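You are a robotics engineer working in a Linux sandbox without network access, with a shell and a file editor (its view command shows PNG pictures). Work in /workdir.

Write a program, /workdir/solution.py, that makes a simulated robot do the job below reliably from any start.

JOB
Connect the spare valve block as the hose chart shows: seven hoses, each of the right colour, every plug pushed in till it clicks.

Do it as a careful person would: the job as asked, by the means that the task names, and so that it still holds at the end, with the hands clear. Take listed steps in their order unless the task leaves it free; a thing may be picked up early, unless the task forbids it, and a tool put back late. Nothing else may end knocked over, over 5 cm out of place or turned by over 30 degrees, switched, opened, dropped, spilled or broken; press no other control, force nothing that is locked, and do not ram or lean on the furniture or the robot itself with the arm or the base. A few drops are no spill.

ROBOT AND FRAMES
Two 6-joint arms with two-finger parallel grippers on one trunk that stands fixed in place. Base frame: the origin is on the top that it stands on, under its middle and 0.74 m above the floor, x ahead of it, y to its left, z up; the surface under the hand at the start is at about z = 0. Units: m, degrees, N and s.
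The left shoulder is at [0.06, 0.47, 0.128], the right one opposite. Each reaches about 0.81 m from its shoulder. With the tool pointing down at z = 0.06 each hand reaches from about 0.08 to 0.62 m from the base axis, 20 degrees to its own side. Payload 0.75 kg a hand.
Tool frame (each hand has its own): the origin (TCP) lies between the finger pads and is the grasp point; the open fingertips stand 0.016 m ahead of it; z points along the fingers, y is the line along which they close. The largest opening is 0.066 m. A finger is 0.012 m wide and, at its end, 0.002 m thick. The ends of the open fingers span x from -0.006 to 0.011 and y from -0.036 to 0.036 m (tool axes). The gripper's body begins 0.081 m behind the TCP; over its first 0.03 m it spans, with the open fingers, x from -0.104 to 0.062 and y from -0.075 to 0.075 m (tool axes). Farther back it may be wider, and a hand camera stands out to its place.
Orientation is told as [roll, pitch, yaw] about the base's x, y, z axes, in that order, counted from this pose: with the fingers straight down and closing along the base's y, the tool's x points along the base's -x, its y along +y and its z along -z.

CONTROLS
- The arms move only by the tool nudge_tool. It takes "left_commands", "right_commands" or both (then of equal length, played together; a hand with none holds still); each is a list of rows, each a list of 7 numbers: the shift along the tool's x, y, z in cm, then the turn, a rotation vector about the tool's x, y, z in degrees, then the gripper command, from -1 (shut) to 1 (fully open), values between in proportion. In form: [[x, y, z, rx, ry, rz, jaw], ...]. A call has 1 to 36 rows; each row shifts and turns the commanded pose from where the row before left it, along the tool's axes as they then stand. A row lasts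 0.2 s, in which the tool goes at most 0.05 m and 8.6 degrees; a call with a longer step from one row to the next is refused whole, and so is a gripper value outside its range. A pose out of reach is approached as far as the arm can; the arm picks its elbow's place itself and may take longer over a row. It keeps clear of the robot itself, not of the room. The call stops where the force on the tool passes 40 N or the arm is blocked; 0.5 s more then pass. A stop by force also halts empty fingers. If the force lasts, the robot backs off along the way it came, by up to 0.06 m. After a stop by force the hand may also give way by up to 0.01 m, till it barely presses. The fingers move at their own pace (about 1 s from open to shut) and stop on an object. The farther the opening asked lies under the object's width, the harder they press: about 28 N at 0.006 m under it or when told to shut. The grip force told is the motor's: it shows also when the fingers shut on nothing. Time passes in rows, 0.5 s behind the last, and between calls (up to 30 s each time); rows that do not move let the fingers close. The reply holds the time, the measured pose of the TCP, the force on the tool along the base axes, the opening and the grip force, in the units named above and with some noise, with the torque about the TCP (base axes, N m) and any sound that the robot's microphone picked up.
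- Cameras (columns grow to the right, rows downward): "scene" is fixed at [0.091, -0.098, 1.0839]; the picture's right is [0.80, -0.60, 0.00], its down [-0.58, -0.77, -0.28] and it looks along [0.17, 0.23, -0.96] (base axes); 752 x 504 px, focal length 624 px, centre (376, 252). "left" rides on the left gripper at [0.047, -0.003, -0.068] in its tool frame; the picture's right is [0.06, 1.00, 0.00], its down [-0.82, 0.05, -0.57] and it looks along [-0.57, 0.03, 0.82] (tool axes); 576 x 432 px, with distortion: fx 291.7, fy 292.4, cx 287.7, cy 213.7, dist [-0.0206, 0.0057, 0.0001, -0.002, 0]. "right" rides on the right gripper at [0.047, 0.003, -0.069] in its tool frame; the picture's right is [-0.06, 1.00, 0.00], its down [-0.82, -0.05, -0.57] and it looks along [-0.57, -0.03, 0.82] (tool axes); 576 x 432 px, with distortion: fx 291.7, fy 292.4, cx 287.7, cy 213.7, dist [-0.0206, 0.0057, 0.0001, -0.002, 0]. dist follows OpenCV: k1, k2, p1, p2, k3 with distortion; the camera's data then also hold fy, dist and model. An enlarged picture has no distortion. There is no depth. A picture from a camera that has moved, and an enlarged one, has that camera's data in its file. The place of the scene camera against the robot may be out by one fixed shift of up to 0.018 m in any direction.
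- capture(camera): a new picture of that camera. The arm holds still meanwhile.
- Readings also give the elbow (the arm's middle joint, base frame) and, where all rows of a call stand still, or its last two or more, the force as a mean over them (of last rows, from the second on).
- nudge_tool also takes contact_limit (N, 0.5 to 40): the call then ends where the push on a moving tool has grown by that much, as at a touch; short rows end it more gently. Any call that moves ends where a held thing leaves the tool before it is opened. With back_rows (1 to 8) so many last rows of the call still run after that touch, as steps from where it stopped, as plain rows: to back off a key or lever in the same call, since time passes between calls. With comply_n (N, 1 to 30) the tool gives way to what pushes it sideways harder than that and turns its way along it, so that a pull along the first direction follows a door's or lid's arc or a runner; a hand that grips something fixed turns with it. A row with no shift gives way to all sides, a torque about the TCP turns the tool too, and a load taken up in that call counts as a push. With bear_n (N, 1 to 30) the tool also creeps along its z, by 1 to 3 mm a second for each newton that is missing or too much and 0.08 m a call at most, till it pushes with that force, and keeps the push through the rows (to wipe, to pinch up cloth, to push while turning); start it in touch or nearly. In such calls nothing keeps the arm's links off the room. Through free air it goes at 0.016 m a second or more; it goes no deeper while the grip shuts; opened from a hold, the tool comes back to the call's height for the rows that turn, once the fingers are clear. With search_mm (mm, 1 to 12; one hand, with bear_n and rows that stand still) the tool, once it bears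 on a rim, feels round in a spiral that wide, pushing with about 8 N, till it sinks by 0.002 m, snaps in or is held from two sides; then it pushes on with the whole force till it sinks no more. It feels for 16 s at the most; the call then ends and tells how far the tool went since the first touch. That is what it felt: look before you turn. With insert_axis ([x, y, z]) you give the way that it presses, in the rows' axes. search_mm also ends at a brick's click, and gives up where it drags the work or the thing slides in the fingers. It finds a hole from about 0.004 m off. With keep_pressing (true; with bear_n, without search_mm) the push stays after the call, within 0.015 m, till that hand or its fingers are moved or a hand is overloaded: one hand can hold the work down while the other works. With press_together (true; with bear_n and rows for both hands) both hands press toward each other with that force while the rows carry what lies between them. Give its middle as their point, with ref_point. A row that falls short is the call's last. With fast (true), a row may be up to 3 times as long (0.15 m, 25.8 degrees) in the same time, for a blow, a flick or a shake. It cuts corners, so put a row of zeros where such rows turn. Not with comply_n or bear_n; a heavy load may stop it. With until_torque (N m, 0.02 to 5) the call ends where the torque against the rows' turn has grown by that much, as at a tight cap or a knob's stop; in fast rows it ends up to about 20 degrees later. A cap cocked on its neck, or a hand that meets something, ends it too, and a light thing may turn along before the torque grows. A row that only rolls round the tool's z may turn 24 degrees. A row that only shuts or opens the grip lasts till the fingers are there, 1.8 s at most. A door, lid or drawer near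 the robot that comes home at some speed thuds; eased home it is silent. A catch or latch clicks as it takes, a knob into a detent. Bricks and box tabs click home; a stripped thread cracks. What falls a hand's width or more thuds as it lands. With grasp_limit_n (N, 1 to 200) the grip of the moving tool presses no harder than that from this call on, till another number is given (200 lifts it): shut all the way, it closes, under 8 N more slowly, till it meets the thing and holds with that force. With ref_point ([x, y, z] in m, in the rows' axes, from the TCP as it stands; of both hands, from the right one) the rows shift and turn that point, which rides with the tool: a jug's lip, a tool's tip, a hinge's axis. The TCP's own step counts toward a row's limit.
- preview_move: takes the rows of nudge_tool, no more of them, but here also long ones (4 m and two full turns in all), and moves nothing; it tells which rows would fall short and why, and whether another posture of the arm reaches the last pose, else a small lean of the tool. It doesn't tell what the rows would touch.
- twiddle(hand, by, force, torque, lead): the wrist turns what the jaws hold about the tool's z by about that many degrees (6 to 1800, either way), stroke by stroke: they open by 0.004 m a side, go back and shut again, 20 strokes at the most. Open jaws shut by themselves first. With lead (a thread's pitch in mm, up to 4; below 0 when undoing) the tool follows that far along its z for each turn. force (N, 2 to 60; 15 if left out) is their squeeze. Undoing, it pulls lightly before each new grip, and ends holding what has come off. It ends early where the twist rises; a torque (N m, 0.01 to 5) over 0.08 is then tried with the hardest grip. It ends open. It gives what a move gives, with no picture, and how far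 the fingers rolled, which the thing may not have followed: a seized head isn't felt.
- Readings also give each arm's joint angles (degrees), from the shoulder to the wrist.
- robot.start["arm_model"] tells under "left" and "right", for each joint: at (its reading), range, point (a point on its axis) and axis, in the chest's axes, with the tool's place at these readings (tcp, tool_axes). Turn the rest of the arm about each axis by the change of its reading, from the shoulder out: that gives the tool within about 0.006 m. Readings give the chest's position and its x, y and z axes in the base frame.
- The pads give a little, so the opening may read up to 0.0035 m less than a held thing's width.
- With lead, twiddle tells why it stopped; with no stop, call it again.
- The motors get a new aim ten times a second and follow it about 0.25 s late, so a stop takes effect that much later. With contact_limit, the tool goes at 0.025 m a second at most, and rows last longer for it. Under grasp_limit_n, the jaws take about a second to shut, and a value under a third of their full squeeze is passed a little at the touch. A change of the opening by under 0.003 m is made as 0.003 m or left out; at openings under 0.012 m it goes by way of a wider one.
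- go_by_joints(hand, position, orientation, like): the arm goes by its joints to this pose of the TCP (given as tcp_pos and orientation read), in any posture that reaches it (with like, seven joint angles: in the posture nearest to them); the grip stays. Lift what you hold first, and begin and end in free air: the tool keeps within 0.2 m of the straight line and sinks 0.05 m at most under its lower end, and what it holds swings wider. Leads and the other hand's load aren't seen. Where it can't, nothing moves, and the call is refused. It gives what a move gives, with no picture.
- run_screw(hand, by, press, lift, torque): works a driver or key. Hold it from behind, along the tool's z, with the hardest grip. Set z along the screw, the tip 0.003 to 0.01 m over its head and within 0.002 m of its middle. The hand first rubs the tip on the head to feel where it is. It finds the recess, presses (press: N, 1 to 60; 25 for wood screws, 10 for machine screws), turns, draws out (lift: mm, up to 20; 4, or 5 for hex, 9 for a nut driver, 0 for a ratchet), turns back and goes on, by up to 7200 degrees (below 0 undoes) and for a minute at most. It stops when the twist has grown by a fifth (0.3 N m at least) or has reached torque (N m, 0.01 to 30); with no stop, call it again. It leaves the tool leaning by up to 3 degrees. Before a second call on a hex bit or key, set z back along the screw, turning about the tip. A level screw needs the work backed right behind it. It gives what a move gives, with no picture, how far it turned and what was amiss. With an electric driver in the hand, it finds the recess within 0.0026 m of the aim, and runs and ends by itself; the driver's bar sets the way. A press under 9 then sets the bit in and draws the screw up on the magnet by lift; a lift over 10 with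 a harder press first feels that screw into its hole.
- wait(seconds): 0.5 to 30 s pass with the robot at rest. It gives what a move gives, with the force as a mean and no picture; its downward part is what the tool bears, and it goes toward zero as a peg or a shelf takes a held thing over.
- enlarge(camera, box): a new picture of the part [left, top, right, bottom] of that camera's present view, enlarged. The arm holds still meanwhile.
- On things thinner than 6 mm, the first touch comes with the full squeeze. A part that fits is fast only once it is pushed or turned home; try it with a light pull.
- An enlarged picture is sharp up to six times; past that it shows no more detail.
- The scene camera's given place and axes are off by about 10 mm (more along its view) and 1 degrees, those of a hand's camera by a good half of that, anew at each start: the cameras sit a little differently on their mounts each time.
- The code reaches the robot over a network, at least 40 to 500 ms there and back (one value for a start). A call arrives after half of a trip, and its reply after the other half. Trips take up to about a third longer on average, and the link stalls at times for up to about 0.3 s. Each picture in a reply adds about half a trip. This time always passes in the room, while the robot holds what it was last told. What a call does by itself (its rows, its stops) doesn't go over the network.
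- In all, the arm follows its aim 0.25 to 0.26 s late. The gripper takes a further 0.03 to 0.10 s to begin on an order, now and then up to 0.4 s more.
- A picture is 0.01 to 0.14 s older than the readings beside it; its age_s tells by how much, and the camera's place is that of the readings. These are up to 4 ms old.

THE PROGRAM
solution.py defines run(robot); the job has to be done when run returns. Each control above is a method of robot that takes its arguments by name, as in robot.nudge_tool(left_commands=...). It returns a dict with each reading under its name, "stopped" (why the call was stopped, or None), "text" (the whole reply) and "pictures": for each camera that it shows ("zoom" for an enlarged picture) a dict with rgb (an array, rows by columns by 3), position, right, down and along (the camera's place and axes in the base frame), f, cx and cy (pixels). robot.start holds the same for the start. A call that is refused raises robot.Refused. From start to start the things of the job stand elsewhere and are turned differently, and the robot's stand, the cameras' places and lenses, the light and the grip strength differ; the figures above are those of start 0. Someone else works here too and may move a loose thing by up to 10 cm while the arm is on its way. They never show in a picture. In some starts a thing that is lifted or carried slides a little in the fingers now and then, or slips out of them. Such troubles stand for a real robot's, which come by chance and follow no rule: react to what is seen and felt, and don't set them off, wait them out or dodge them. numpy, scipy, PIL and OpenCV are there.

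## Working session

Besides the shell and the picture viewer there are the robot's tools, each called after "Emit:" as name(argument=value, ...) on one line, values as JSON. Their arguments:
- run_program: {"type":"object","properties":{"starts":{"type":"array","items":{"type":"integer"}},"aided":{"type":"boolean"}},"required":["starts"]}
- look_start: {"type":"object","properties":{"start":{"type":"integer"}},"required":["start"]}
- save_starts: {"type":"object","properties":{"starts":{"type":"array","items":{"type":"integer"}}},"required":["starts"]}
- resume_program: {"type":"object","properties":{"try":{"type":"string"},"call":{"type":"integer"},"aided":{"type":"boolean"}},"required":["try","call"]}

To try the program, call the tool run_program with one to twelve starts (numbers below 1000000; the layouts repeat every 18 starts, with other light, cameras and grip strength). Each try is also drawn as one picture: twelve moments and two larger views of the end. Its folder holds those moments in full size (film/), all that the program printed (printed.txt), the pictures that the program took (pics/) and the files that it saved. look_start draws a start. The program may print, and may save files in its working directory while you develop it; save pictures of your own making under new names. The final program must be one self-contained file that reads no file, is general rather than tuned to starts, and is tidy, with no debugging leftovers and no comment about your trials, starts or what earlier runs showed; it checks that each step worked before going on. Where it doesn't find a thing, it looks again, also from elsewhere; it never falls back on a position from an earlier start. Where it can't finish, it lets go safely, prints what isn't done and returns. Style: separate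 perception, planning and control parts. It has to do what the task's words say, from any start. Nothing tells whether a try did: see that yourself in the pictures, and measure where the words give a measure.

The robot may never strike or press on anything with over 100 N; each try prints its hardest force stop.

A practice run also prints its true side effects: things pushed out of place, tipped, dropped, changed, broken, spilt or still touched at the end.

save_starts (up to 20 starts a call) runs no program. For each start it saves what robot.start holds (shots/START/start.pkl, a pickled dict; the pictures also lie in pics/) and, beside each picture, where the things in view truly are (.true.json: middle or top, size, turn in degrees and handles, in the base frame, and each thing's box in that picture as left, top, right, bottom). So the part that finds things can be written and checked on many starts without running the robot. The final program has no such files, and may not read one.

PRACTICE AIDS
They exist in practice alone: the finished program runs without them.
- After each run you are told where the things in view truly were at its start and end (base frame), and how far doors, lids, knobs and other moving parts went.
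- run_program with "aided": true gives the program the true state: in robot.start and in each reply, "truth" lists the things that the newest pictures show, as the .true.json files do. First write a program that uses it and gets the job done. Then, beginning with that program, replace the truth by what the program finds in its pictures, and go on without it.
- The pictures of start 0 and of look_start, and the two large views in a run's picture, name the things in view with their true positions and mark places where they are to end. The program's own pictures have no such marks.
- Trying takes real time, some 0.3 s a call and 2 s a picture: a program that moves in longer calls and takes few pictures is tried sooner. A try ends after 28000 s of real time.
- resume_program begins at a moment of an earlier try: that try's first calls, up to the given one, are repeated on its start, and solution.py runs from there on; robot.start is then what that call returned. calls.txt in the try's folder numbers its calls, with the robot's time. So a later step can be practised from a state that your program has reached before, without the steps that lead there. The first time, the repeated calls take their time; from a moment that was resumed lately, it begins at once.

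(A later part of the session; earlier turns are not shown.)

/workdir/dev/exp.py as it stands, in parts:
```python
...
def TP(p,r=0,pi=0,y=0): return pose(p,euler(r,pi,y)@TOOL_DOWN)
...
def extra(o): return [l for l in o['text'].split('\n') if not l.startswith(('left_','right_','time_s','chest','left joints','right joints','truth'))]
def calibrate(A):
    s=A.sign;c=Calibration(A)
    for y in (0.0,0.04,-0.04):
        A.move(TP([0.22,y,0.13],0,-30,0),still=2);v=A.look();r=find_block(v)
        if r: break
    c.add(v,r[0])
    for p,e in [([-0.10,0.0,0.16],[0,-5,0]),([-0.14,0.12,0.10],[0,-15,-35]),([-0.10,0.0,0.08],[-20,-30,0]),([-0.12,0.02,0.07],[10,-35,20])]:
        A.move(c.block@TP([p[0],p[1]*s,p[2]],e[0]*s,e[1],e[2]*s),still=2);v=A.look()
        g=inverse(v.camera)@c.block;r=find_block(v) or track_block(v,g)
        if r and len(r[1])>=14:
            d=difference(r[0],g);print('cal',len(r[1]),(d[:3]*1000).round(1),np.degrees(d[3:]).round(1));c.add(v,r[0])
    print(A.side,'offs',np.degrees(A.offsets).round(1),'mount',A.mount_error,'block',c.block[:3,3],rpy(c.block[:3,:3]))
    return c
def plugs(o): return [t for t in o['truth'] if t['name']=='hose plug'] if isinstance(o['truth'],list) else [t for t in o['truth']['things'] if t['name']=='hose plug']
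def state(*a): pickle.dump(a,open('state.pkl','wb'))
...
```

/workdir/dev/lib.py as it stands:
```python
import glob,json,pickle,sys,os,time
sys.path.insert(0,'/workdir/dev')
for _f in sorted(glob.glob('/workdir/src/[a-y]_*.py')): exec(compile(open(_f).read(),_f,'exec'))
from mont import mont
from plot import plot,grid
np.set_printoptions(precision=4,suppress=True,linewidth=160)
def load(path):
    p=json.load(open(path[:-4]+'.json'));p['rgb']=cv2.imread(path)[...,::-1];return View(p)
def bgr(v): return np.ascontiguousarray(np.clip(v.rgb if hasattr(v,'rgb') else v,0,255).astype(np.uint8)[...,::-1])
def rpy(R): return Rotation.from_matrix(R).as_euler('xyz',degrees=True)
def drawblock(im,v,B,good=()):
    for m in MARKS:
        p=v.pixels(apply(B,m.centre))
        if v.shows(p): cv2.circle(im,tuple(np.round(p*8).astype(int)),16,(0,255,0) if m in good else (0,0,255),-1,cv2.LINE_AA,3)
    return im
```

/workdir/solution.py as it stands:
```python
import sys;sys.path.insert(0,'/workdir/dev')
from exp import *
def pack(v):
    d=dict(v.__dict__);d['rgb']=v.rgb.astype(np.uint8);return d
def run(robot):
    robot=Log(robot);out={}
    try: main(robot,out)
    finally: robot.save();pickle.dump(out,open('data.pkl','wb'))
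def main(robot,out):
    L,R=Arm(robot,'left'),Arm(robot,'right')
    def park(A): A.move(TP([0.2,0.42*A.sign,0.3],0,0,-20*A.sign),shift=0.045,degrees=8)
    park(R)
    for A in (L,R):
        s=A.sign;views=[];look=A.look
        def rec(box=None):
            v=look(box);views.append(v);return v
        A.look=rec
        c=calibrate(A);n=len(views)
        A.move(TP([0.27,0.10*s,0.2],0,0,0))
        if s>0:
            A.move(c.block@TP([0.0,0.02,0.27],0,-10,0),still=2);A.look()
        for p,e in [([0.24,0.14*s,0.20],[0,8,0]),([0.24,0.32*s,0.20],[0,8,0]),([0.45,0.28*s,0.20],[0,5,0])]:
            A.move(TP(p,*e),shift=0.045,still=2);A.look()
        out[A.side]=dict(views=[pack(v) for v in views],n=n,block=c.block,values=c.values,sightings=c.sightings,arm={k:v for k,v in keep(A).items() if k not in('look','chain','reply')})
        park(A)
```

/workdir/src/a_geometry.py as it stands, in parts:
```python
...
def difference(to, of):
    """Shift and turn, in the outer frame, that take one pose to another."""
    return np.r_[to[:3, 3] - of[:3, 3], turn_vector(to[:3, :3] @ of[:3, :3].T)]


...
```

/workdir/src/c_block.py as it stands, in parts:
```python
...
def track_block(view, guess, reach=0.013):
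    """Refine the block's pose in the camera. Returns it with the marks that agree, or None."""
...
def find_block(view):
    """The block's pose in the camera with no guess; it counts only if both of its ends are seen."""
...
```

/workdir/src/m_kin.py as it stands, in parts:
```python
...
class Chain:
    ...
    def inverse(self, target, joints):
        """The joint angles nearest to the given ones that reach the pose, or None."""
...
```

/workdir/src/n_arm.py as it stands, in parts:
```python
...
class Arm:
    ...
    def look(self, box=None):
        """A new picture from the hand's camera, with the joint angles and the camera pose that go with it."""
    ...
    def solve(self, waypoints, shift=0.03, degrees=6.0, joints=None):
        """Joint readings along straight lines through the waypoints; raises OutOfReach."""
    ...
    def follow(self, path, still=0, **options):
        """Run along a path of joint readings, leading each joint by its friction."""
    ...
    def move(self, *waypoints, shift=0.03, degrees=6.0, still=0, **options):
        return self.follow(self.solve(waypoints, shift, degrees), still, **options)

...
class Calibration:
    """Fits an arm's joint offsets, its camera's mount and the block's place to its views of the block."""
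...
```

View /workdir/v/a.png

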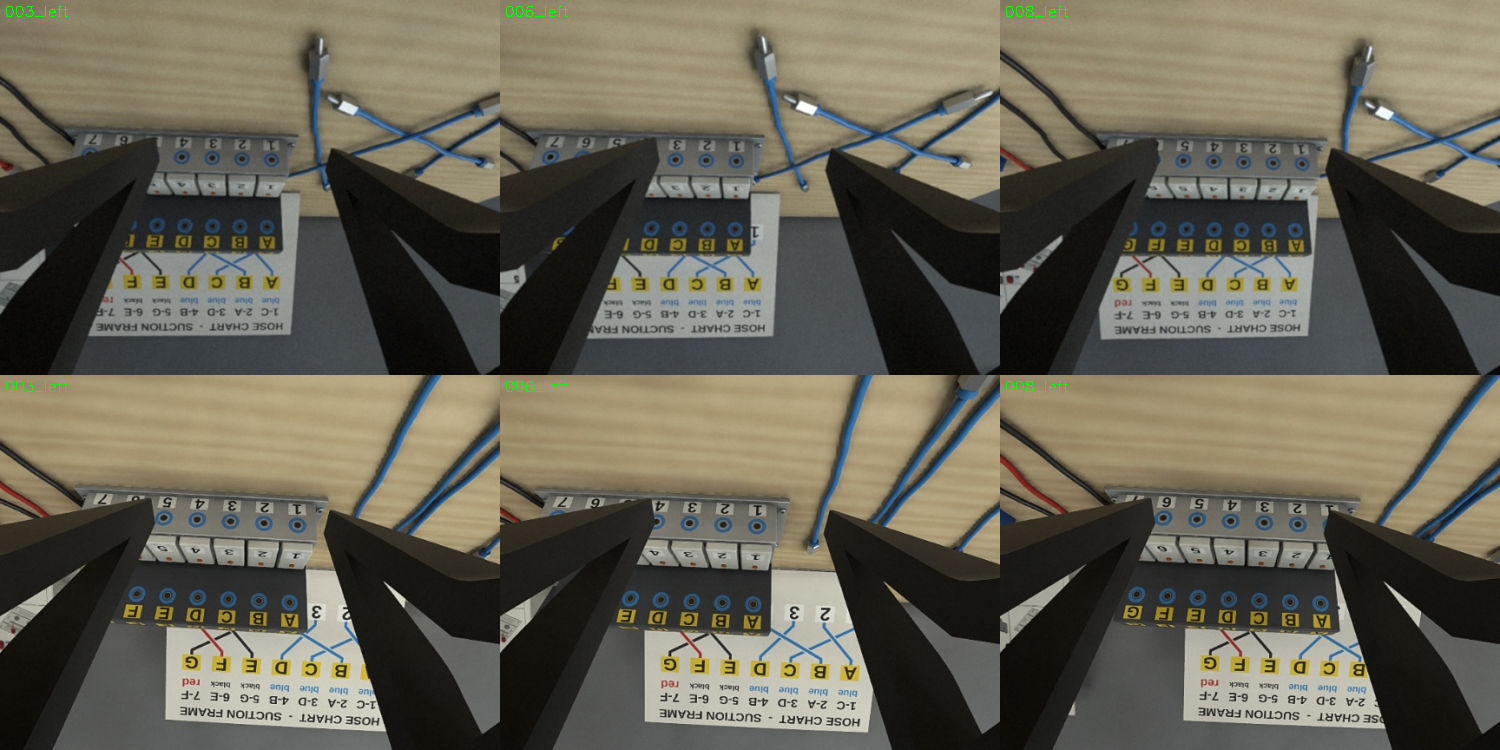

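```bash
cd /workdir; python - <<'E'
import re
s=open('dev/exp.py').read()
a=s.index('def calibrate');b=s.index('def plugs')
s=s[:a]+'''def calibrate(A,verbose=False):
    s=A.sign;c=Calibration(A);log=[]
    for p,e in [([0.24,0.10,0.16],[0,-50,-22]),([0.22,0.03,0.14],[0,-45,0]),([0.22,-0.02,0.14],[-10,-30,0])]:
        A.move(TP([p[0],p[1]*s,p[2]],e[0]*s,e[1],e[2]*s),shift=0.045,degrees=8,still=2);v=A.look();r=find_block(v)
        log.append(len(r[1]) if r else 0)
        if r: break
    c.add(v,r[0])
    for p,e in [([-0.14,0.15,0.09],[0,-20,-40]),([-0.11,0.06,0.14],[0,-8,0]),([-0.09,0.03,0.08],[-20,-35,0]),([-0.12,0.05,0.06],[10,-40,20])]:
        for dy in (0,0.02,0.04,0.06,0.08):
            try: path=A.solve([c.block@TP([p[0],(p[1]+dy)*s,p[2]],e[0]*s,e[1],e[2]*s)],0.045,8)
            except OutOfReach: continue
            if path[-1][2]>np.radians(40): break
        A.follow(path,still=2);v=A.look()
        g=inverse(v.camera)@c.block;r=track_block(v,g)
        if r and len(r[1])>=12:
            d=difference(r[0],g);log.append((len(r[1]),round(np.linalg.norm(d[:3])*1000,1)));c.add(v,r[0])
        else: log.append(None)
    c.log=log
    if verbose: print(A.side,log,'offs',np.degrees(A.offsets).round(1),'mount',A.mount_error,'block',c.block[:3,3],rpy(c.block[:3,:3]))
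    return c
'''+s[b:]
open('dev/exp.py','w').write(s)
s=open('solution.py').read()
s=s.replace("""        A.move(TP([0.27,0.10*s,0.2],0,0,0))
        if s>0:
            A.move(c.block@TP([0.0,0.02,0.27],0,-10,0),still=2);A.look()
""","""        A.move(TP([0.27,0.10*s,0.2],0,-20,0))
        if s>0:
            A.move(TP([0.38,0.12,0.25],0,-35,-20),still=2);A.look()
            A.move(TP([0.45,0.20,0.22],0,-20,-50),still=2);A.look()
""").replace("sightings=c.sightings,","sightings=c.sightings,log=c.log,").replace("[0.45,0.28*s,0.20]","[0.43,0.28*s,0.20]")
open('solution.py','w').write(s)
E
```

```text
(no output)
```

Emit:
run_program(starts=[0,1,2,3,4,5,6,7,8])

```text
start 0: the program ran to its end; ended at 62 s after 41 calls; force stops 0; side effects: none; picture: runs/020_start0/film.png
truly, at the start (base frame, m): blue air hose middle [0.329, 0.375, 0.004]; hose plug middle [0.192, 0.409, 0.007], turned -104.0 degrees; hose plug middle [0.466, 0.341, 0.007], turned -104.0 degrees; blue air hose middle [0.306, 0.305, 0.004]; hose plug middle [0.167, 0.329, 0.007], turned -100.0 degrees; hose plug middle [0.445, 0.282, 0.007], turned -100.0 degrees; blue air hose middle [0.351, 0.256, 0.004]; hose plug middle [0.21, 0.269, 0.007], turned -95.0 degrees; hose plug middle [0.491, 0.244, 0.007], turned -95.0 degrees; blue air hose middle [0.341, 0.187, 0.004]; hose plug middle [0.201, 0.173, 0.007], turned -84.0 degrees; hose plug middle [0.482, 0.201, 0.007], turned -84.0 degrees; black air hose middle [0.479, -0.163, 0.004]; hose plug middle [0.341, -0.134, 0.007], turned -103.0 degrees; hose plug middle [0.618, -0.183, 0.007], turned -95.0 degrees; black air hose middle [0.431, -0.104, 0.004]
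truly, at the end (base frame, m): blue air hose middle [0.329, 0.375, 0.004]; hose plug middle [0.192, 0.409, 0.007], turned -104.0 degrees; hose plug middle [0.466, 0.341, 0.007], turned -104.0 degrees; blue air hose middle [0.306, 0.305, 0.004]; hose plug middle [0.167, 0.329, 0.007], turned -100.0 degrees; hose plug middle [0.445, 0.282, 0.007], turned -100.0 degrees; blue air hose middle [0.351, 0.256, 0.004]; hose plug middle [0.21, 0.269, 0.007], turned -95.0 degrees; hose plug middle [0.491, 0.244, 0.007], turned -95.0 degrees; blue air hose middle [0.341, 0.187, 0.004]; hose plug middle [0.201, 0.173, 0.007], turned -84.0 degrees; hose plug middle [0.482, 0.201, 0.007], turned -84.0 degrees; black air hose middle [0.479, -0.163, 0.004]; hose plug middle [0.341, -0.134, 0.007], turned -103.0 degrees; hose plug middle [0.618, -0.183, 0.007], turned -95.0 degrees; black air hose middle [0.431, -0.104, 0.004]

start 1: the program ran to its end; ended at 56 s after 41 calls; force stops 0; side effects: none; picture: runs/020_start1/film.png
truly, at the start (base frame, m): blue air hose middle [0.358, 0.296, 0.008]; hose plug middle [0.248, 0.384, 0.007], turned -127.0 degrees; hose plug middle [0.46, 0.199, 0.007], turned -140.0 degrees; blue air hose middle [0.438, 0.304, 0.004]; hose plug middle [0.297, 0.306, 0.007], turned -89.0 degrees; hose plug middle [0.578, 0.297, 0.007], turned -93.0 degrees; blue air hose middle [0.37, 0.237, 0.004]; hose plug middle [0.23, 0.255, 0.007], turned -97.0 degrees; hose plug middle [0.51, 0.219, 0.007], turned -97.0 degrees; blue air hose middle [0.373, 0.151, 0.004]; hose plug middle [0.232, 0.147, 0.007], turned -88.0 degrees; hose plug middle [0.514, 0.156, 0.007], turned -88.0 degrees; black air hose middle [0.378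, -0.197, 0.004]; hose plug middle [0.24, -0.219, 0.007], turned -77.0 degrees; hose plug middle [0.519, -0.195, 0.007], turned -94.0 degrees; black air hose middle [0.292, -0.178, 0.006]
truly, at the end (base frame, m): blue air hose middle [0.358, 0.296, 0.008]; hose plug middle [0.46, 0.199, 0.007], turned -140.0 degrees; blue air hose middle [0.438, 0.304, 0.004]; hose plug middle [0.297, 0.306, 0.007], turned -89.0 degrees; hose plug middle [0.578, 0.297, 0.007], turned -93.0 degrees; blue air hose middle [0.37, 0.237, 0.004]; hose plug middle [0.23, 0.255, 0.007], turned -97.0 degrees; hose plug middle [0.51, 0.219, 0.007], turned -97.0 degrees; blue air hose middle [0.373, 0.151, 0.004]; hose plug middle [0.232, 0.147, 0.007], turned -88.0 degrees; hose plug middle [0.514, 0.156, 0.007], turned -88.0 degrees; black air hose middle [0.378, -0.197, 0.004]; hose plug middle [0.24, -0.219, 0.007], turned -77.0 degrees; hose plug middle [0.519, -0.195, 0.007], turned -94.0 degrees; black air hose middle [0.292, -0.178, 0.006]; hose plug middle [0.162, -0.123, 0.007], turned -109.0 degrees

start 2: the program ran to its end; ended at 56 s after 41 calls; force stops 0; side effects: none; picture: runs/020_start2/film.png
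truly, at the start (base frame, m): blue air hose middle [0.363, 0.319, 0.004]; hose plug middle [0.223, 0.303, 0.007], turned -84.0 degrees; hose plug middle [0.503, 0.335, 0.007], turned -84.0 degrees; blue air hose middle [0.328, 0.25, 0.004]; hose plug middle [0.188, 0.233, 0.007], turned -83.0 degrees; hose plug middle [0.468, 0.266, 0.007], turned -83.0 degrees; blue air hose middle [0.324, 0.203, 0.004]; hose plug middle [0.184, 0.191, 0.007], turned -85.0 degrees; hose plug middle [0.464, 0.217, 0.007], turned -83.0 degrees; blue air hose middle [0.4, 0.191, 0.004]; hose plug middle [0.263, 0.159, 0.007], turned -77.0 degrees; hose plug middle [0.538, 0.224, 0.007], turned -76.0 degrees; black air hose middle [0.401, -0.188, 0.004]; hose plug middle [0.26, -0.19, 0.007], turned -89.0 degrees; hose plug middle [0.542, -0.187, 0.007], turned -89.0 degrees; black air hose middle [0.369, -0.232, 0.007]
truly, at the end (base frame, m): blue air hose middle [0.363, 0.319, 0.004]; hose plug middle [0.223, 0.303, 0.007], turned -84.0 degrees; hose plug middle [0.503, 0.335, 0.007], turned -84.0 degrees; blue air hose middle [0.328, 0.25, 0.004]; hose plug middle [0.188, 0.233, 0.007], turned -83.0 degrees; hose plug middle [0.468, 0.266, 0.007], turned -83.0 degrees; blue air hose middle [0.324, 0.203, 0.004]; hose plug middle [0.184, 0.191, 0.007], turned -85.0 degrees; hose plug middle [0.464, 0.217, 0.007], turned -83.0 degrees; blue air hose middle [0.4, 0.191, 0.004]; hose plug middle [0.263, 0.159, 0.007], turned -77.0 degrees; hose plug middle [0.538, 0.224, 0.007], turned -76.0 degrees; black air hose middle [0.401, -0.188, 0.004]; hose plug middle [0.26, -0.19, 0.007], turned -89.0 degrees; hose plug middle [0.542, -0.187, 0.007], turned -89.0 degrees; black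 air hose middle [0.369, -0.232, 0.007]

start 3: the program ran to its end; ended at 55 s after 41 calls; force stops 0; side effects: none; picture: runs/020_start3/film.png
truly, at the start (base frame, m): blue air hose middle [0.432, 0.31, 0.004]; hose plug middle [0.292, 0.294, 0.007], turned -84.0 degrees; hose plug middle [0.572, 0.325, 0.007], turned -84.0 degrees; blue air hose middle [0.321, 0.257, 0.007]; hose plug middle [0.188, 0.302, 0.007], turned -106.0 degrees; hose plug middle [0.45, 0.2, 0.008], turned -118.0 degrees; blue air hose middle [0.449, 0.248, 0.004]; hose plug middle [0.31, 0.224, 0.007], turned -79.0 degrees; hose plug middle [0.589, 0.266, 0.007], turned -84.0 degrees; blue air hose middle [0.395, 0.155, 0.004]; hose plug middle [0.254, 0.149, 0.007], turned -87.0 degrees; hose plug middle [0.536, 0.162, 0.007], turned -87.0 degrees; black air hose middle [0.371, -0.182, 0.004]; hose plug middle [0.23, -0.187, 0.007], turned -88.0 degrees; hose plug middle [0.512, -0.179, 0.007], turned -88.0 degrees; black air hose middle [0.407, -0.234, 0.004]
truly, at the end (base frame, m): blue air hose middle [0.432, 0.31, 0.004]; hose plug middle [0.292, 0.294, 0.007], turned -84.0 degrees; hose plug middle [0.572, 0.325, 0.007], turned -84.0 degrees; blue air hose middle [0.321, 0.257, 0.007]; hose plug middle [0.188, 0.302, 0.007], turned -106.0 degrees; hose plug middle [0.45, 0.2, 0.008], turned -118.0 degrees; blue air hose middle [0.449, 0.248, 0.004]; hose plug middle [0.31, 0.224, 0.007], turned -79.0 degrees; hose plug middle [0.589, 0.266, 0.007], turned -84.0 degrees; blue air hose middle [0.395, 0.155, 0.004]; hose plug middle [0.254, 0.149, 0.007], turned -87.0 degrees; black air hose middle [0.371, -0.182, 0.004]; hose plug middle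 [0.23, -0.187, 0.007], turned -88.0 degrees; hose plug middle [0.512, -0.179, 0.007], turned -88.0 degrees; black air hose middle [0.407, -0.234, 0.004]; hose plug middle [0.266, -0.244, 0.007], turned -86.0 degrees

start 4: the program ran to its end; ended at 58 s after 41 calls; force stops 0; side effects: none; picture: runs/020_start4/film.png
truly, at the start (base frame, m): blue air hose middle [0.355, 0.279, 0.004]; hose plug middle [0.214, 0.282, 0.007], turned -92.0 degrees; hose plug middle [0.496, 0.275, 0.007], turned -93.0 degrees; blue air hose middle [0.397, 0.224, 0.006]; hose plug middle [0.337, 0.096, 0.007], turned -25.0 degrees; hose plug middle [0.447, 0.355, 0.007], turned -17.0 degrees; blue air hose middle [0.422, 0.101, 0.004]; hose plug middle [0.288, 0.058, 0.007], turned -75.0 degrees; hose plug middle [0.552, 0.156, 0.007], turned -64.0 degrees; blue air hose middle [0.429, 0.153, 0.009]; hose plug middle [0.325, 0.248, 0.007], turned 47.0 degrees; hose plug middle [0.533, 0.058, 0.007], turned 48.0 degrees; black air hose middle [0.337, -0.215, 0.005]; hose plug middle [0.197, -0.236, 0.007], turned -82.0 degrees; hose plug middle [0.476, -0.196, 0.014], turned -83.0 degrees; black air hose middle [0.401, -0.267, 0.004]
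truly, at the end (base frame, m): blue air hose middle [0.355, 0.279, 0.004]; hose plug middle [0.214, 0.282, 0.007], turned -92.0 degrees; hose plug middle [0.496, 0.275, 0.007], turned -93.0 degrees; blue air hose middle [0.397, 0.224, 0.006]; hose plug middle [0.337, 0.096, 0.007], turned -25.0 degrees; hose plug middle [0.447, 0.355, 0.007], turned -17.0 degrees; blue air hose middle [0.422, 0.101, 0.004]; hose plug middle [0.288, 0.058, 0.007], turned -75.0 degrees; hose plug middle [0.552, 0.156, 0.007], turned -64.0 degrees; blue air hose middle [0.429, 0.153, 0.009]; hose plug middle [0.325, 0.248, 0.007], turned 47.0 degrees; black air hose middle [0.337, -0.215, 0.005]; hose plug middle [0.197, -0.236, 0.007], turned -82.0 degrees; hose plug middle [0.476, -0.196, 0.014], turned -83.0 degrees; black air hose middle [0.401, -0.267, 0.004]; hose plug middle [0.26, -0.254, 0.007], turned -94.0 degrees

start 5: the program ran to its end; ended at 53 s after 41 calls; force stops 0; side effects: none; picture: runs/020_start5/film.png
truly, at the start (base frame, m): blue air hose middle [0.281, 0.275, 0.004]; hose plug middle [0.147, 0.23, 0.007], turned -71.0 degrees; hose plug middle [0.415, 0.319, 0.007], turned -72.0 degrees; blue air hose middle [0.419, 0.229, 0.004]; hose plug middle [0.278, 0.23, 0.007], turned -90.0 degrees; hose plug middle [0.56, 0.228, 0.007], turned -91.0 degrees; blue air hose middle [0.283, 0.152, 0.007]; hose plug middle [0.165, 0.075, 0.007], turned -55.0 degrees; hose plug middle [0.407, 0.219, 0.007], turned -65.0 degrees; blue air hose middle [0.354, 0.174, 0.004]; hose plug middle [0.216, 0.201, 0.007], turned -105.0 degrees; hose plug middle [0.495, 0.165, 0.007], turned -89.0 degrees; black air hose middle [0.418, -0.23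, 0.004]; hose plug middle [0.277, -0.218, 0.007], turned -94.0 degrees; hose plug middle [0.557, -0.25, 0.007], turned -99.0 degrees; black air hose middle [0.254, -0.243, 0.01]
truly, at the end (base frame, m): blue air hose middle [0.281, 0.275, 0.004]; hose plug middle [0.147, 0.23, 0.007], turned -71.0 degrees; hose plug middle [0.415, 0.319, 0.007], turned -72.0 degrees; blue air hose middle [0.419, 0.229, 0.004]; hose plug middle [0.278, 0.23, 0.007], turned -90.0 degrees; hose plug middle [0.56, 0.228, 0.007], turned -91.0 degrees; blue air hose middle [0.283, 0.152, 0.007]; hose plug middle [0.165, 0.075, 0.007], turned -55.0 degrees; hose plug middle [0.407, 0.219, 0.007], turned -65.0 degrees; blue air hose middle [0.354, 0.174, 0.004]; hose plug middle [0.216, 0.201, 0.007], turned -105.0 degrees; hose plug middle [0.495, 0.165, 0.007], turned -89.0 degrees; black air hose middle [0.418, -0.23, 0.004]; hose plug middle [0.277, -0.218, 0.007], turned -94.0 degrees; hose plug middle [0.557, -0.25, 0.007], turned -99.0 degrees; black air hose middle [0.254, -0.243, 0.01]

start 6: the program ran to its end; ended at 60 s after 41 calls; force stops 0; side effects: none; picture: runs/020_start6/film.png
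truly, at the start (base frame, m): blue air hose middle [0.322, 0.28, 0.004]; hose plug middle [0.186, 0.242, 0.007], turned -74.0 degrees; hose plug middle [0.458, 0.318, 0.007], turned -74.0 degrees; blue air hose middle [0.296, 0.183, 0.004]; hose plug middle [0.154, 0.181, 0.007], turned -89.0 degrees; hose plug middle [0.436, 0.187, 0.007], turned -88.0 degrees; blue air hose middle [0.354, 0.169, 0.004]; hose plug middle [0.214, 0.157, 0.007], turned -82.0 degrees; hose plug middle [0.495, 0.172, 0.007], turned -90.0 degrees; blue air hose middle [0.311, 0.105, 0.004]; hose plug middle [0.17, 0.093, 0.007], turned -85.0 degrees; hose plug middle [0.451, 0.116, 0.007], turned -85.0 degrees; black air hose middle [0.379, -0.212, 0.007]; hose plug middle [0.243, -0.248, 0.007], turned -75.0 degrees; hose plug middle [0.516, -0.177, 0.008], turned -76.0 degrees; black air hose middle [0.432, -0.3, 0.004]
truly, at the end (base frame, m): blue air hose middle [0.322, 0.28, 0.004]; hose plug middle [0.186, 0.242, 0.007], turned -74.0 degrees; hose plug middle [0.458, 0.318, 0.007], turned -74.0 degrees; blue air hose middle [0.296, 0.183, 0.004]; hose plug middle [0.154, 0.181, 0.007], turned -89.0 degrees; hose plug middle [0.436, 0.187, 0.007], turned -88.0 degrees; blue air hose middle [0.354, 0.169, 0.004]; hose plug middle [0.214, 0.157, 0.007], turned -82.0 degrees; hose plug middle [0.495, 0.172, 0.007], turned -90.0 degrees; blue air hose middle [0.311, 0.105, 0.004]; hose plug middle [0.17, 0.093, 0.007], turned -85.0 degrees; hose plug middle [0.451, 0.116, 0.007], turned -85.0 degrees; black air hose middle [0.379, -0.212, 0.007]; hose plug middle [0.243, -0.248, 0.007], turned -75.0 degrees; hose plug middle [0.516, -0.177, 0.008], turned -76.0 degrees; black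 air hose middle [0.432, -0.3, 0.004]

start 7: the program ran to its end; ended at 56 s after 41 calls; force stops 0; side effects: none; picture: runs/020_start7/film.png
truly, at the start (base frame, m): blue air hose middle [0.36, 0.415, 0.004]; hose plug middle [0.22, 0.4, 0.007], turned -84.0 degrees; blue air hose middle [0.52, 0.395, 0.004]; hose plug middle [0.383, 0.361, 0.007], turned -76.0 degrees; hose plug middle [0.657, 0.429, 0.007], turned -76.0 degrees; blue air hose middle [0.397, 0.324, 0.004]; hose plug middle [0.258, 0.343, 0.007], turned -98.0 degrees; hose plug middle [0.537, 0.306, 0.007], turned -98.0 degrees; blue air hose middle [0.352, 0.236, 0.004]; hose plug middle [0.214, 0.21, 0.007], turned -79.0 degrees; hose plug middle [0.491, 0.262, 0.007], turned -79.0 degrees; black air hose middle [0.339, -0.083, 0.004]; hose plug middle [0.199, -0.069, 0.007], turned -96.0 degrees; hose plug middle [0.479, -0.099, 0.007], turned -96.0 degrees; black air hose middle [0.406, -0.122, 0.004]; hose plug middle [0.266, -0.113, 0.007], turned -94.0 degrees
truly, at the end (base frame, m): blue air hose middle [0.36, 0.415, 0.004]; hose plug middle [0.22, 0.4, 0.007], turned -84.0 degrees; hose plug middle [0.5, 0.43, 0.007], turned -84.0 degrees; blue air hose middle [0.52, 0.395, 0.004]; hose plug middle [0.383, 0.361, 0.007], turned -76.0 degrees; hose plug middle [0.657, 0.429, 0.007], turned -76.0 degrees; blue air hose middle [0.397, 0.324, 0.004]; hose plug middle [0.258, 0.343, 0.007], turned -98.0 degrees; hose plug middle [0.537, 0.306, 0.007], turned -98.0 degrees; blue air hose middle [0.352, 0.236, 0.004]; hose plug middle [0.214, 0.21, 0.007], turned -79.0 degrees; hose plug middle [0.491, 0.262, 0.007], turned -79.0 degrees; black air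 hose middle [0.339, -0.083, 0.004]; hose plug middle [0.199, -0.069, 0.007], turned -96.0 degrees; hose plug middle [0.479, -0.099, 0.007], turned -96.0 degrees; black air hose middle [0.406, -0.122, 0.004]

start 8: the program ran to its end; ended at 57 s after 43 calls; force stops 0; side effects: none; picture: runs/020_start8/film.png
truly, at the start (base frame, m): blue air hose middle [0.453, 0.32, 0.004]; hose plug middle [0.313, 0.309, 0.007], turned -85.0 degrees; hose plug middle [0.594, 0.331, 0.007], turned -85.0 degrees; blue air hose middle [0.444, 0.271, 0.004]; hose plug middle [0.305, 0.25, 0.007], turned -81.0 degrees; hose plug middle [0.584, 0.293, 0.007], turned -81.0 degrees; blue air hose middle [0.409, 0.199, 0.004]; hose plug middle [0.268, 0.193, 0.007], turned -88.0 degrees; hose plug middle [0.55, 0.204, 0.007], turned -88.0 degrees; blue air hose middle [0.393, 0.145, 0.004]; hose plug middle [0.252, 0.146, 0.007], turned -90.0 degrees; hose plug middle [0.534, 0.144, 0.007], turned -91.0 degrees; black air hose middle [0.462, -0.162, 0.042]; hose plug middle [0.341, -0.104, 0.025], turned 92.0 degrees; hose plug middle [0.587, -0.215, 0.009], turned 44.0 degrees; black air hose middle [0.37, -0.197, 0.006]
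truly, at the end (base frame, m): blue air hose middle [0.453, 0.32, 0.004]; hose plug middle [0.313, 0.309, 0.007], turned -85.0 degrees; hose plug middle [0.594, 0.331, 0.007], turned -85.0 degrees; blue air hose middle [0.444, 0.271, 0.004]; hose plug middle [0.305, 0.25, 0.007], turned -81.0 degrees; hose plug middle [0.584, 0.293, 0.007], turned -81.0 degrees; blue air hose middle [0.409, 0.199, 0.004]; hose plug middle [0.268, 0.193, 0.007], turned -88.0 degrees; hose plug middle [0.55, 0.204, 0.007], turned -88.0 degrees; blue air hose middle [0.393, 0.145, 0.004]; hose plug middle [0.252, 0.146, 0.007], turned -90.0 degrees; hose plug middle [0.534, 0.144, 0.007], turned -91.0 degrees; black air hose middle [0.462, -0.162, 0.042]; hose plug middle [0.341, -0.104, 0.025], turned 92.0 degrees; hose plug middle [0.587, -0.215, 0.009], turned 44.0 degrees; black air hose middle [0.37, -0.197, 0.006]
```

Emit:
run_program(starts=[9,10,11,12,13,14,15,16,17], aided=true)

```text
start 9: the program ran to its end; ended at 67 s after 41 calls; force stops 0; side effects: none; picture: runs/021_start9/film.png
truly, at the start (base frame, m): blue air hose middle [0.507, 0.316, 0.004]; hose plug middle [0.372, 0.356, 0.007], turned -107.0 degrees; hose plug middle [0.642, 0.275, 0.007], turned -107.0 degrees; blue air hose middle [0.409, 0.248, 0.004]; hose plug middle [0.268, 0.243, 0.007], turned -88.0 degrees; hose plug middle [0.55, 0.252, 0.007], turned -88.0 degrees; blue air hose middle [0.503, 0.174, 0.004]; hose plug middle [0.364, 0.155, 0.007], turned -85.0 degrees; hose plug middle [0.641, 0.204, 0.007], turned -75.0 degrees; blue air hose middle [0.404, 0.129, 0.004]; hose plug middle [0.265, 0.109, 0.007], turned -84.0 degrees; hose plug middle [0.542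, 0.159, 0.007], turned -76.0 degrees; black air hose middle [0.382, -0.16, 0.004]; hose plug middle [0.243, -0.14, 0.007], turned -98.0 degrees; hose plug middle [0.522, -0.18, 0.007], turned -98.0 degrees; black air hose middle [0.405, -0.221, 0.004]
truly, at the end (base frame, m): blue air hose middle [0.507, 0.316, 0.004]; hose plug middle [0.372, 0.356, 0.007], turned -107.0 degrees; hose plug middle [0.642, 0.275, 0.007], turned -107.0 degrees; blue air hose middle [0.409, 0.248, 0.004]; hose plug middle [0.268, 0.243, 0.007], turned -88.0 degrees; hose plug middle [0.55, 0.252, 0.007], turned -88.0 degrees; blue air hose middle [0.503, 0.174, 0.004]; hose plug middle [0.364, 0.155, 0.007], turned -85.0 degrees; hose plug middle [0.641, 0.204, 0.007], turned -75.0 degrees; blue air hose middle [0.404, 0.129, 0.004]; hose plug middle [0.265, 0.109, 0.007], turned -84.0 degrees; hose plug middle [0.542, 0.159, 0.007], turned -76.0 degrees; black air hose middle [0.382, -0.16, 0.004]; hose plug middle [0.243, -0.14, 0.007], turned -98.0 degrees; hose plug middle [0.522, -0.18, 0.007], turned -98.0 degrees; black air hose middle [0.405, -0.221, 0.004]

start 10: the program ran to its end; ended at 53 s after 41 calls; force stops 0; side effects: none; picture: runs/021_start10/film.png
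truly, at the start (base frame, m): blue air hose middle [0.376, 0.277, 0.004]; hose plug middle [0.239, 0.242, 0.007], turned -76.0 degrees; blue air hose middle [0.29, 0.171, 0.004]; hose plug middle [0.155, 0.129, 0.007], turned -72.0 degrees; hose plug middle [0.424, 0.214, 0.007], turned -72.0 degrees; blue air hose middle [0.518, 0.166, 0.004]; hose plug middle [0.38, 0.133, 0.007], turned -77.0 degrees; hose plug middle [0.655, 0.198, 0.007], turned -77.0 degrees; blue air hose middle [0.392, 0.098, 0.004]; hose plug middle [0.252, 0.083, 0.007], turned -84.0 degrees; hose plug middle [0.532, 0.114, 0.007], turned -84.0 degrees; black air hose middle [0.376, -0.201, 0.004]; hose plug middle [0.241, -0.16, 0.007], turned -107.0 degrees; hose plug middle [0.511, -0.243, 0.007], turned -107.0 degrees; black air hose middle [0.312, -0.231, 0.004]; hose plug middle [0.179, -0.185, 0.007], turned -109.0 degrees
truly, at the end (base frame, m): blue air hose middle [0.376, 0.277, 0.004]; hose plug middle [0.239, 0.242, 0.007], turned -76.0 degrees; hose plug middle [0.513, 0.311, 0.007], turned -76.0 degrees; blue air hose middle [0.29, 0.171, 0.004]; hose plug middle [0.155, 0.129, 0.007], turned -72.0 degrees; hose plug middle [0.424, 0.214, 0.007], turned -72.0 degrees; blue air hose middle [0.518, 0.166, 0.004]; hose plug middle [0.38, 0.133, 0.007], turned -77.0 degrees; hose plug middle [0.655, 0.198, 0.007], turned -77.0 degrees; blue air hose middle [0.392, 0.098, 0.004]; hose plug middle [0.252, 0.083, 0.007], turned -84.0 degrees; hose plug middle [0.532, 0.114, 0.007], turned -84.0 degrees; black air hose middle [0.376, -0.201, 0.004]; hose plug middle [0.241, -0.16, 0.007], turned -107.0 degrees; hose plug middle [0.511, -0.243, 0.007], turned -107.0 degrees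; black air hose middle [0.312, -0.231, 0.004]

start 11: the program ran to its end; ended at 63 s after 41 calls; force stops 0; side effects: none; picture: runs/021_start11/film.png
truly, at the start (base frame, m): blue air hose middle [0.433, 0.348, 0.004]; hose plug middle [0.292, 0.359, 0.007], turned -94.0 degrees; hose plug middle [0.574, 0.337, 0.007], turned -94.0 degrees; blue air hose middle [0.463, 0.26, 0.004]; hose plug middle [0.322, 0.246, 0.007], turned -84.0 degrees; hose plug middle [0.603, 0.273, 0.007], turned -84.0 degrees; blue air hose middle [0.421, 0.219, 0.004]; hose plug middle [0.281, 0.205, 0.007], turned -84.0 degrees; hose plug middle [0.561, 0.233, 0.007], turned -84.0 degrees; blue air hose middle [0.338, 0.157, 0.004]; hose plug middle [0.197, 0.146, 0.007], turned -86.0 degrees; hose plug middle [0.478, 0.168, 0.007], turned -86.0 degrees; black air hose middle [0.309, -0.173, 0.004]; hose plug middle [0.171, -0.145, 0.007], turned -102.0 degrees; hose plug middle [0.447, -0.203, 0.007], turned -102.0 degrees; black air hose middle [0.479, -0.236, 0.004]
truly, at the end (base frame, m): blue air hose middle [0.433, 0.348, 0.004]; hose plug middle [0.292, 0.359, 0.007], turned -94.0 degrees; hose plug middle [0.574, 0.337, 0.007], turned -94.0 degrees; blue air hose middle [0.463, 0.26, 0.004]; hose plug middle [0.603, 0.273, 0.007], turned -84.0 degrees; blue air hose middle [0.421, 0.219, 0.004]; hose plug middle [0.281, 0.205, 0.007], turned -84.0 degrees; hose plug middle [0.561, 0.233, 0.007], turned -84.0 degrees; blue air hose middle [0.338, 0.157, 0.004]; hose plug middle [0.197, 0.146, 0.007], turned -86.0 degrees; hose plug middle [0.478, 0.168, 0.007], turned -86.0 degrees; black air hose middle [0.309, -0.173, 0.004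]; hose plug middle [0.171, -0.145, 0.007], turned -102.0 degrees; hose plug middle [0.447, -0.203, 0.007], turned -102.0 degrees; black air hose middle [0.479, -0.236, 0.004]; hose plug middle [0.339, -0.218, 0.007], turned -97.0 degrees

start 12: the program ran to its end; ended at 59 s after 41 calls; force stops 0; side effects: none; picture: runs/021_start12/film.png
truly, at the start (base frame, m): blue air hose middle [0.32, 0.312, 0.004]; hose plug middle [0.193, 0.25, 0.007], turned -64.0 degrees; hose plug middle [0.447, 0.373, 0.007], turned -64.0 degrees; blue air hose middle [0.471, 0.266, 0.004]; hose plug middle [0.33, 0.265, 0.007], turned -90.0 degrees; hose plug middle [0.612, 0.266, 0.007], turned -90.0 degrees; blue air hose middle [0.426, 0.213, 0.004]; hose plug middle [0.285, 0.213, 0.007], turned -90.0 degrees; hose plug middle [0.567, 0.213, 0.007], turned -90.0 degrees; blue air hose middle [0.366, 0.182, 0.004]; hose plug middle [0.227, 0.206, 0.007], turned -100.0 degrees; hose plug middle [0.505, 0.158, 0.007], turned -100.0 degrees; black air hose middle [0.351, -0.178, 0.006]; hose plug middle [0.477, -0.243, 0.007], turned -115.0 degrees; black air hose middle [0.396, -0.182, 0.004]; hose plug middle [0.259, -0.213, 0.007], turned -74.0 degrees
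truly, at the end (base frame, m): blue air hose middle [0.32, 0.312, 0.004]; hose plug middle [0.193, 0.25, 0.007], turned -64.0 degrees; hose plug middle [0.447, 0.373, 0.007], turned -64.0 degrees; blue air hose middle [0.471, 0.266, 0.004]; hose plug middle [0.33, 0.265, 0.007], turned -90.0 degrees; hose plug middle [0.612, 0.266, 0.007], turned -90.0 degrees; blue air hose middle [0.426, 0.213, 0.004]; hose plug middle [0.285, 0.213, 0.007], turned -90.0 degrees; hose plug middle [0.567, 0.213, 0.007], turned -90.0 degrees; blue air hose middle [0.366, 0.182, 0.004]; hose plug middle [0.227, 0.206, 0.007], turned -100.0 degrees; black air hose middle [0.351, -0.178, 0.006]; hose plug middle [0.226, -0.114, 0.007], turned -119.0 degrees; hose plug middle [0.477, -0.243, 0.007], turned -115.0 degrees; black air hose middle [0.396, -0.182, 0.004]; hose plug middle [0.259, -0.213, 0.007], turned -74.0 degrees

start 13: the program ran to its end; ended at 64 s after 41 calls; force stops 0; side effects: none; picture: runs/021_start13/film.png
truly, at the start (base frame, m): blue air hose middle [0.344, 0.263, 0.004]; hose plug middle [0.203, 0.256, 0.007], turned -87.0 degrees; hose plug middle [0.484, 0.27, 0.007], turned -87.0 degrees; blue air hose middle [0.505, 0.253, 0.004]; hose plug middle [0.366, 0.23, 0.007], turned -81.0 degrees; hose plug middle [0.645, 0.275, 0.007], turned -81.0 degrees; blue air hose middle [0.431, 0.227, 0.004]; hose plug middle [0.291, 0.21, 0.007], turned -83.0 degrees; hose plug middle [0.571, 0.244, 0.007], turned -83.0 degrees; blue air hose middle [0.352, 0.179, 0.004]; hose plug middle [0.211, 0.18, 0.007], turned -90.0 degrees; hose plug middle [0.493, 0.179, 0.007], turned -90.0 degrees; black air hose middle [0.333, -0.152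, 0.004]; hose plug middle [0.199, -0.11, 0.007], turned -107.0 degrees; hose plug middle [0.468, -0.194, 0.007], turned -107.0 degrees; black air hose middle [0.349, -0.234, 0.004]
truly, at the end (base frame, m): blue air hose middle [0.344, 0.263, 0.004]; hose plug middle [0.203, 0.256, 0.007], turned -87.0 degrees; hose plug middle [0.484, 0.27, 0.007], turned -87.0 degrees; blue air hose middle [0.505, 0.253, 0.004]; hose plug middle [0.366, 0.23, 0.007], turned -81.0 degrees; hose plug middle [0.645, 0.275, 0.007], turned -81.0 degrees; blue air hose middle [0.431, 0.227, 0.004]; hose plug middle [0.291, 0.21, 0.007], turned -83.0 degrees; hose plug middle [0.571, 0.244, 0.007], turned -83.0 degrees; blue air hose middle [0.352, 0.179, 0.004]; hose plug middle [0.211, 0.18, 0.007], turned -90.0 degrees; hose plug middle [0.493, 0.179, 0.007], turned -90.0 degrees; black air hose middle [0.333, -0.152, 0.004]; hose plug middle [0.199, -0.11, 0.007], turned -107.0 degrees; hose plug middle [0.468, -0.194, 0.007], turned -107.0 degrees; black air hose middle [0.349, -0.234, 0.004]

start 14: the program ran to its end; ended at 53 s after 41 calls; force stops 0; side effects: none; picture: runs/021_start14/film.png
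truly, at the start (base frame, m): blue air hose middle [0.524, 0.232, 0.004]; hose plug middle [0.383, 0.227, 0.007], turned -88.0 degrees; hose plug middle [0.665, 0.236, 0.007], turned -88.0 degrees; blue air hose middle [0.394, 0.265, 0.004]; hose plug middle [0.253, 0.266, 0.007], turned -90.0 degrees; hose plug middle [0.535, 0.265, 0.007], turned -90.0 degrees; blue air hose middle [0.356, 0.207, 0.004]; hose plug middle [0.215, 0.211, 0.007], turned -92.0 degrees; hose plug middle [0.497, 0.203, 0.007], turned -92.0 degrees; blue air hose middle [0.316, 0.142, 0.004]; hose plug middle [0.175, 0.135, 0.007], turned -87.0 degrees; hose plug middle [0.457, 0.149, 0.007], turned -87.0 degrees; black air hose middle [0.382, -0.176, 0.004]; hose plug middle [0.242, -0.167, 0.007], turned -94.0 degrees; hose plug middle [0.523, -0.186, 0.007], turned -94.0 degrees; black air hose middle [0.391, -0.245, 0.004]
truly, at the end (base frame, m): blue air hose middle [0.524, 0.232, 0.004]; hose plug middle [0.383, 0.227, 0.007], turned -88.0 degrees; hose plug middle [0.665, 0.236, 0.007], turned -88.0 degrees; blue air hose middle [0.394, 0.265, 0.004]; hose plug middle [0.253, 0.266, 0.007], turned -90.0 degrees; hose plug middle [0.535, 0.265, 0.007], turned -90.0 degrees; blue air hose middle [0.356, 0.207, 0.004]; hose plug middle [0.215, 0.211, 0.007], turned -92.0 degrees; hose plug middle [0.497, 0.203, 0.007], turned -92.0 degrees; blue air hose middle [0.316, 0.142, 0.004]; hose plug middle [0.175, 0.135, 0.007], turned -87.0 degrees; hose plug middle [0.457, 0.149, 0.007], turned -87.0 degrees; black air hose middle [0.382, -0.176, 0.004]; hose plug middle [0.242, -0.167, 0.007], turned -94.0 degrees; hose plug middle [0.523, -0.186, 0.007], turned -94.0 degrees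; black air hose middle [0.391, -0.245, 0.004]

start 15: the program ran to its end; ended at 53 s after 41 calls; force stops 0; side effects: none; picture: runs/021_start15/film.png
truly, at the start (base frame, m): blue air hose middle [0.524, 0.337, 0.004]; hose plug middle [0.395, 0.28, 0.007], turned -66.0 degrees; hose plug middle [0.652, 0.395, 0.007], turned -66.0 degrees; blue air hose middle [0.429, 0.263, 0.004]; hose plug middle [0.288, 0.267, 0.007], turned -92.0 degrees; hose plug middle [0.57, 0.258, 0.007], turned -92.0 degrees; blue air hose middle [0.347, 0.18, 0.004]; hose plug middle [0.206, 0.167, 0.007], turned -85.0 degrees; hose plug middle [0.487, 0.192, 0.007], turned -85.0 degrees; blue air hose middle [0.406, 0.142, 0.004]; hose plug middle [0.265, 0.144, 0.007], turned -91.0 degrees; hose plug middle [0.547, 0.139, 0.007], turned -91.0 degrees; black air hose middle [0.388, -0.183, 0.004]; hose plug middle [0.247, -0.176, 0.007], turned -93.0 degrees; hose plug middle [0.529, -0.191, 0.007], turned -93.0 degrees; black air hose middle [0.388, -0.29, 0.016]
truly, at the end (base frame, m): blue air hose middle [0.524, 0.337, 0.004]; hose plug middle [0.395, 0.28, 0.007], turned -66.0 degrees; hose plug middle [0.652, 0.395, 0.007], turned -66.0 degrees; blue air hose middle [0.429, 0.263, 0.004]; hose plug middle [0.288, 0.267, 0.007], turned -92.0 degrees; hose plug middle [0.57, 0.258, 0.007], turned -92.0 degrees; blue air hose middle [0.347, 0.18, 0.004]; hose plug middle [0.206, 0.167, 0.007], turned -85.0 degrees; hose plug middle [0.487, 0.192, 0.007], turned -85.0 degrees; blue air hose middle [0.406, 0.142, 0.004]; hose plug middle [0.265, 0.144, 0.007], turned -91.0 degrees; hose plug middle [0.547, 0.139, 0.007], turned -91.0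 degrees; black air hose middle [0.388, -0.183, 0.004]; hose plug middle [0.247, -0.176, 0.007], turned -93.0 degrees; hose plug middle [0.529, -0.191, 0.007], turned -93.0 degrees; black air hose middle [0.388, -0.29, 0.016]

start 16: the program ran to its end; ended at 60 s after 41 calls; force stops 0; side effects: none; picture: runs/021_start16/film.png
truly, at the start (base frame, m): blue air hose middle [0.288, 0.302, 0.004]; hose plug middle [0.148, 0.318, 0.007], turned -96.0 degrees; hose plug middle [0.428, 0.286, 0.007], turned -97.0 degrees; blue air hose middle [0.335, 0.182, 0.008]; hose plug middle [0.195, 0.196, 0.007], turned -97.0 degrees; hose plug middle [0.476, 0.174, 0.008], turned -91.0 degrees; blue air hose middle [0.417, 0.182, 0.006]; hose plug middle [0.291, 0.118, 0.008], turned -63.0 degrees; hose plug middle [0.542, 0.246, 0.007], turned -63.0 degrees; blue air hose middle [0.39, 0.151, 0.004]; hose plug middle [0.25, 0.133, 0.007], turned -83.0 degrees; hose plug middle [0.529, 0.17, 0.007], turned -82.0 degrees; black air hose middle [0.376, -0.182, 0.004]; hose plug middle [0.236, -0.172, 0.007], turned -95.0 degrees; hose plug middle [0.517, -0.194, 0.007], turned -95.0 degrees; black air hose middle [0.407, -0.234, 0.004]
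truly, at the end (base frame, m): blue air hose middle [0.288, 0.302, 0.004]; hose plug middle [0.148, 0.318, 0.007], turned -96.0 degrees; hose plug middle [0.428, 0.286, 0.007], turned -97.0 degrees; blue air hose middle [0.335, 0.182, 0.008]; hose plug middle [0.195, 0.196, 0.007], turned -97.0 degrees; hose plug middle [0.476, 0.174, 0.008], turned -91.0 degrees; blue air hose middle [0.417, 0.182, 0.006]; hose plug middle [0.291, 0.118, 0.008], turned -63.0 degrees; hose plug middle [0.542, 0.246, 0.007], turned -63.0 degrees; blue air hose middle [0.39, 0.151, 0.004]; hose plug middle [0.25, 0.133, 0.007], turned -83.0 degrees; hose plug middle [0.529, 0.17, 0.007], turned -82.0 degrees; black air hose middle [0.376, -0.182, 0.004]; hose plug middle [0.236, -0.172, 0.007], turned -95.0 degrees; hose plug middle [0.517, -0.194, 0.007], turned -95.0 degrees; black air hose middle [0.407, -0.234, 0.004]

start 17: the program ran to its end; ended at 53 s after 41 calls; force stops 0; side effects: none; picture: runs/021_start17/film.png
truly, at the start (base frame, m): blue air hose middle [0.499, 0.307, 0.004]; hose plug middle [0.358, 0.299, 0.007], turned -86.0 degrees; hose plug middle [0.64, 0.316, 0.007], turned -87.0 degrees; blue air hose middle [0.408, 0.267, 0.004]; hose plug middle [0.267, 0.264, 0.007], turned -89.0 degrees; hose plug middle [0.549, 0.271, 0.007], turned -89.0 degrees; blue air hose middle [0.478, 0.216, 0.004]; hose plug middle [0.34, 0.187, 0.007], turned -78.0 degrees; hose plug middle [0.616, 0.244, 0.007], turned -78.0 degrees; blue air hose middle [0.396, 0.132, 0.004]; hose plug middle [0.256, 0.115, 0.007], turned -83.0 degrees; hose plug middle [0.536, 0.149, 0.007], turned -83.0 degrees; black air hose middle [0.349, -0.197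, 0.004]; hose plug middle [0.209, -0.209, 0.007], turned -85.0 degrees; hose plug middle [0.49, -0.185, 0.007], turned -85.0 degrees; black air hose middle [0.488, -0.241, 0.004]
truly, at the end (base frame, m): blue air hose middle [0.499, 0.307, 0.004]; hose plug middle [0.358, 0.299, 0.007], turned -86.0 degrees; hose plug middle [0.64, 0.316, 0.007], turned -87.0 degrees; blue air hose middle [0.408, 0.267, 0.004]; hose plug middle [0.267, 0.264, 0.007], turned -89.0 degrees; hose plug middle [0.549, 0.271, 0.007], turned -89.0 degrees; blue air hose middle [0.478, 0.216, 0.004]; hose plug middle [0.34, 0.187, 0.007], turned -78.0 degrees; hose plug middle [0.616, 0.244, 0.007], turned -78.0 degrees; blue air hose middle [0.396, 0.132, 0.004]; hose plug middle [0.256, 0.115, 0.007], turned -83.0 degrees; black air hose middle [0.349, -0.197, 0.004]; hose plug middle [0.209, -0.209, 0.007], turned -85.0 degrees; hose plug middle [0.49, -0.185, 0.007], turned -85.0 degrees; black air hose middle [0.488, -0.241, 0.004]; hose plug middle [0.348, -0.223, 0.007], turned -98.0 degrees
```

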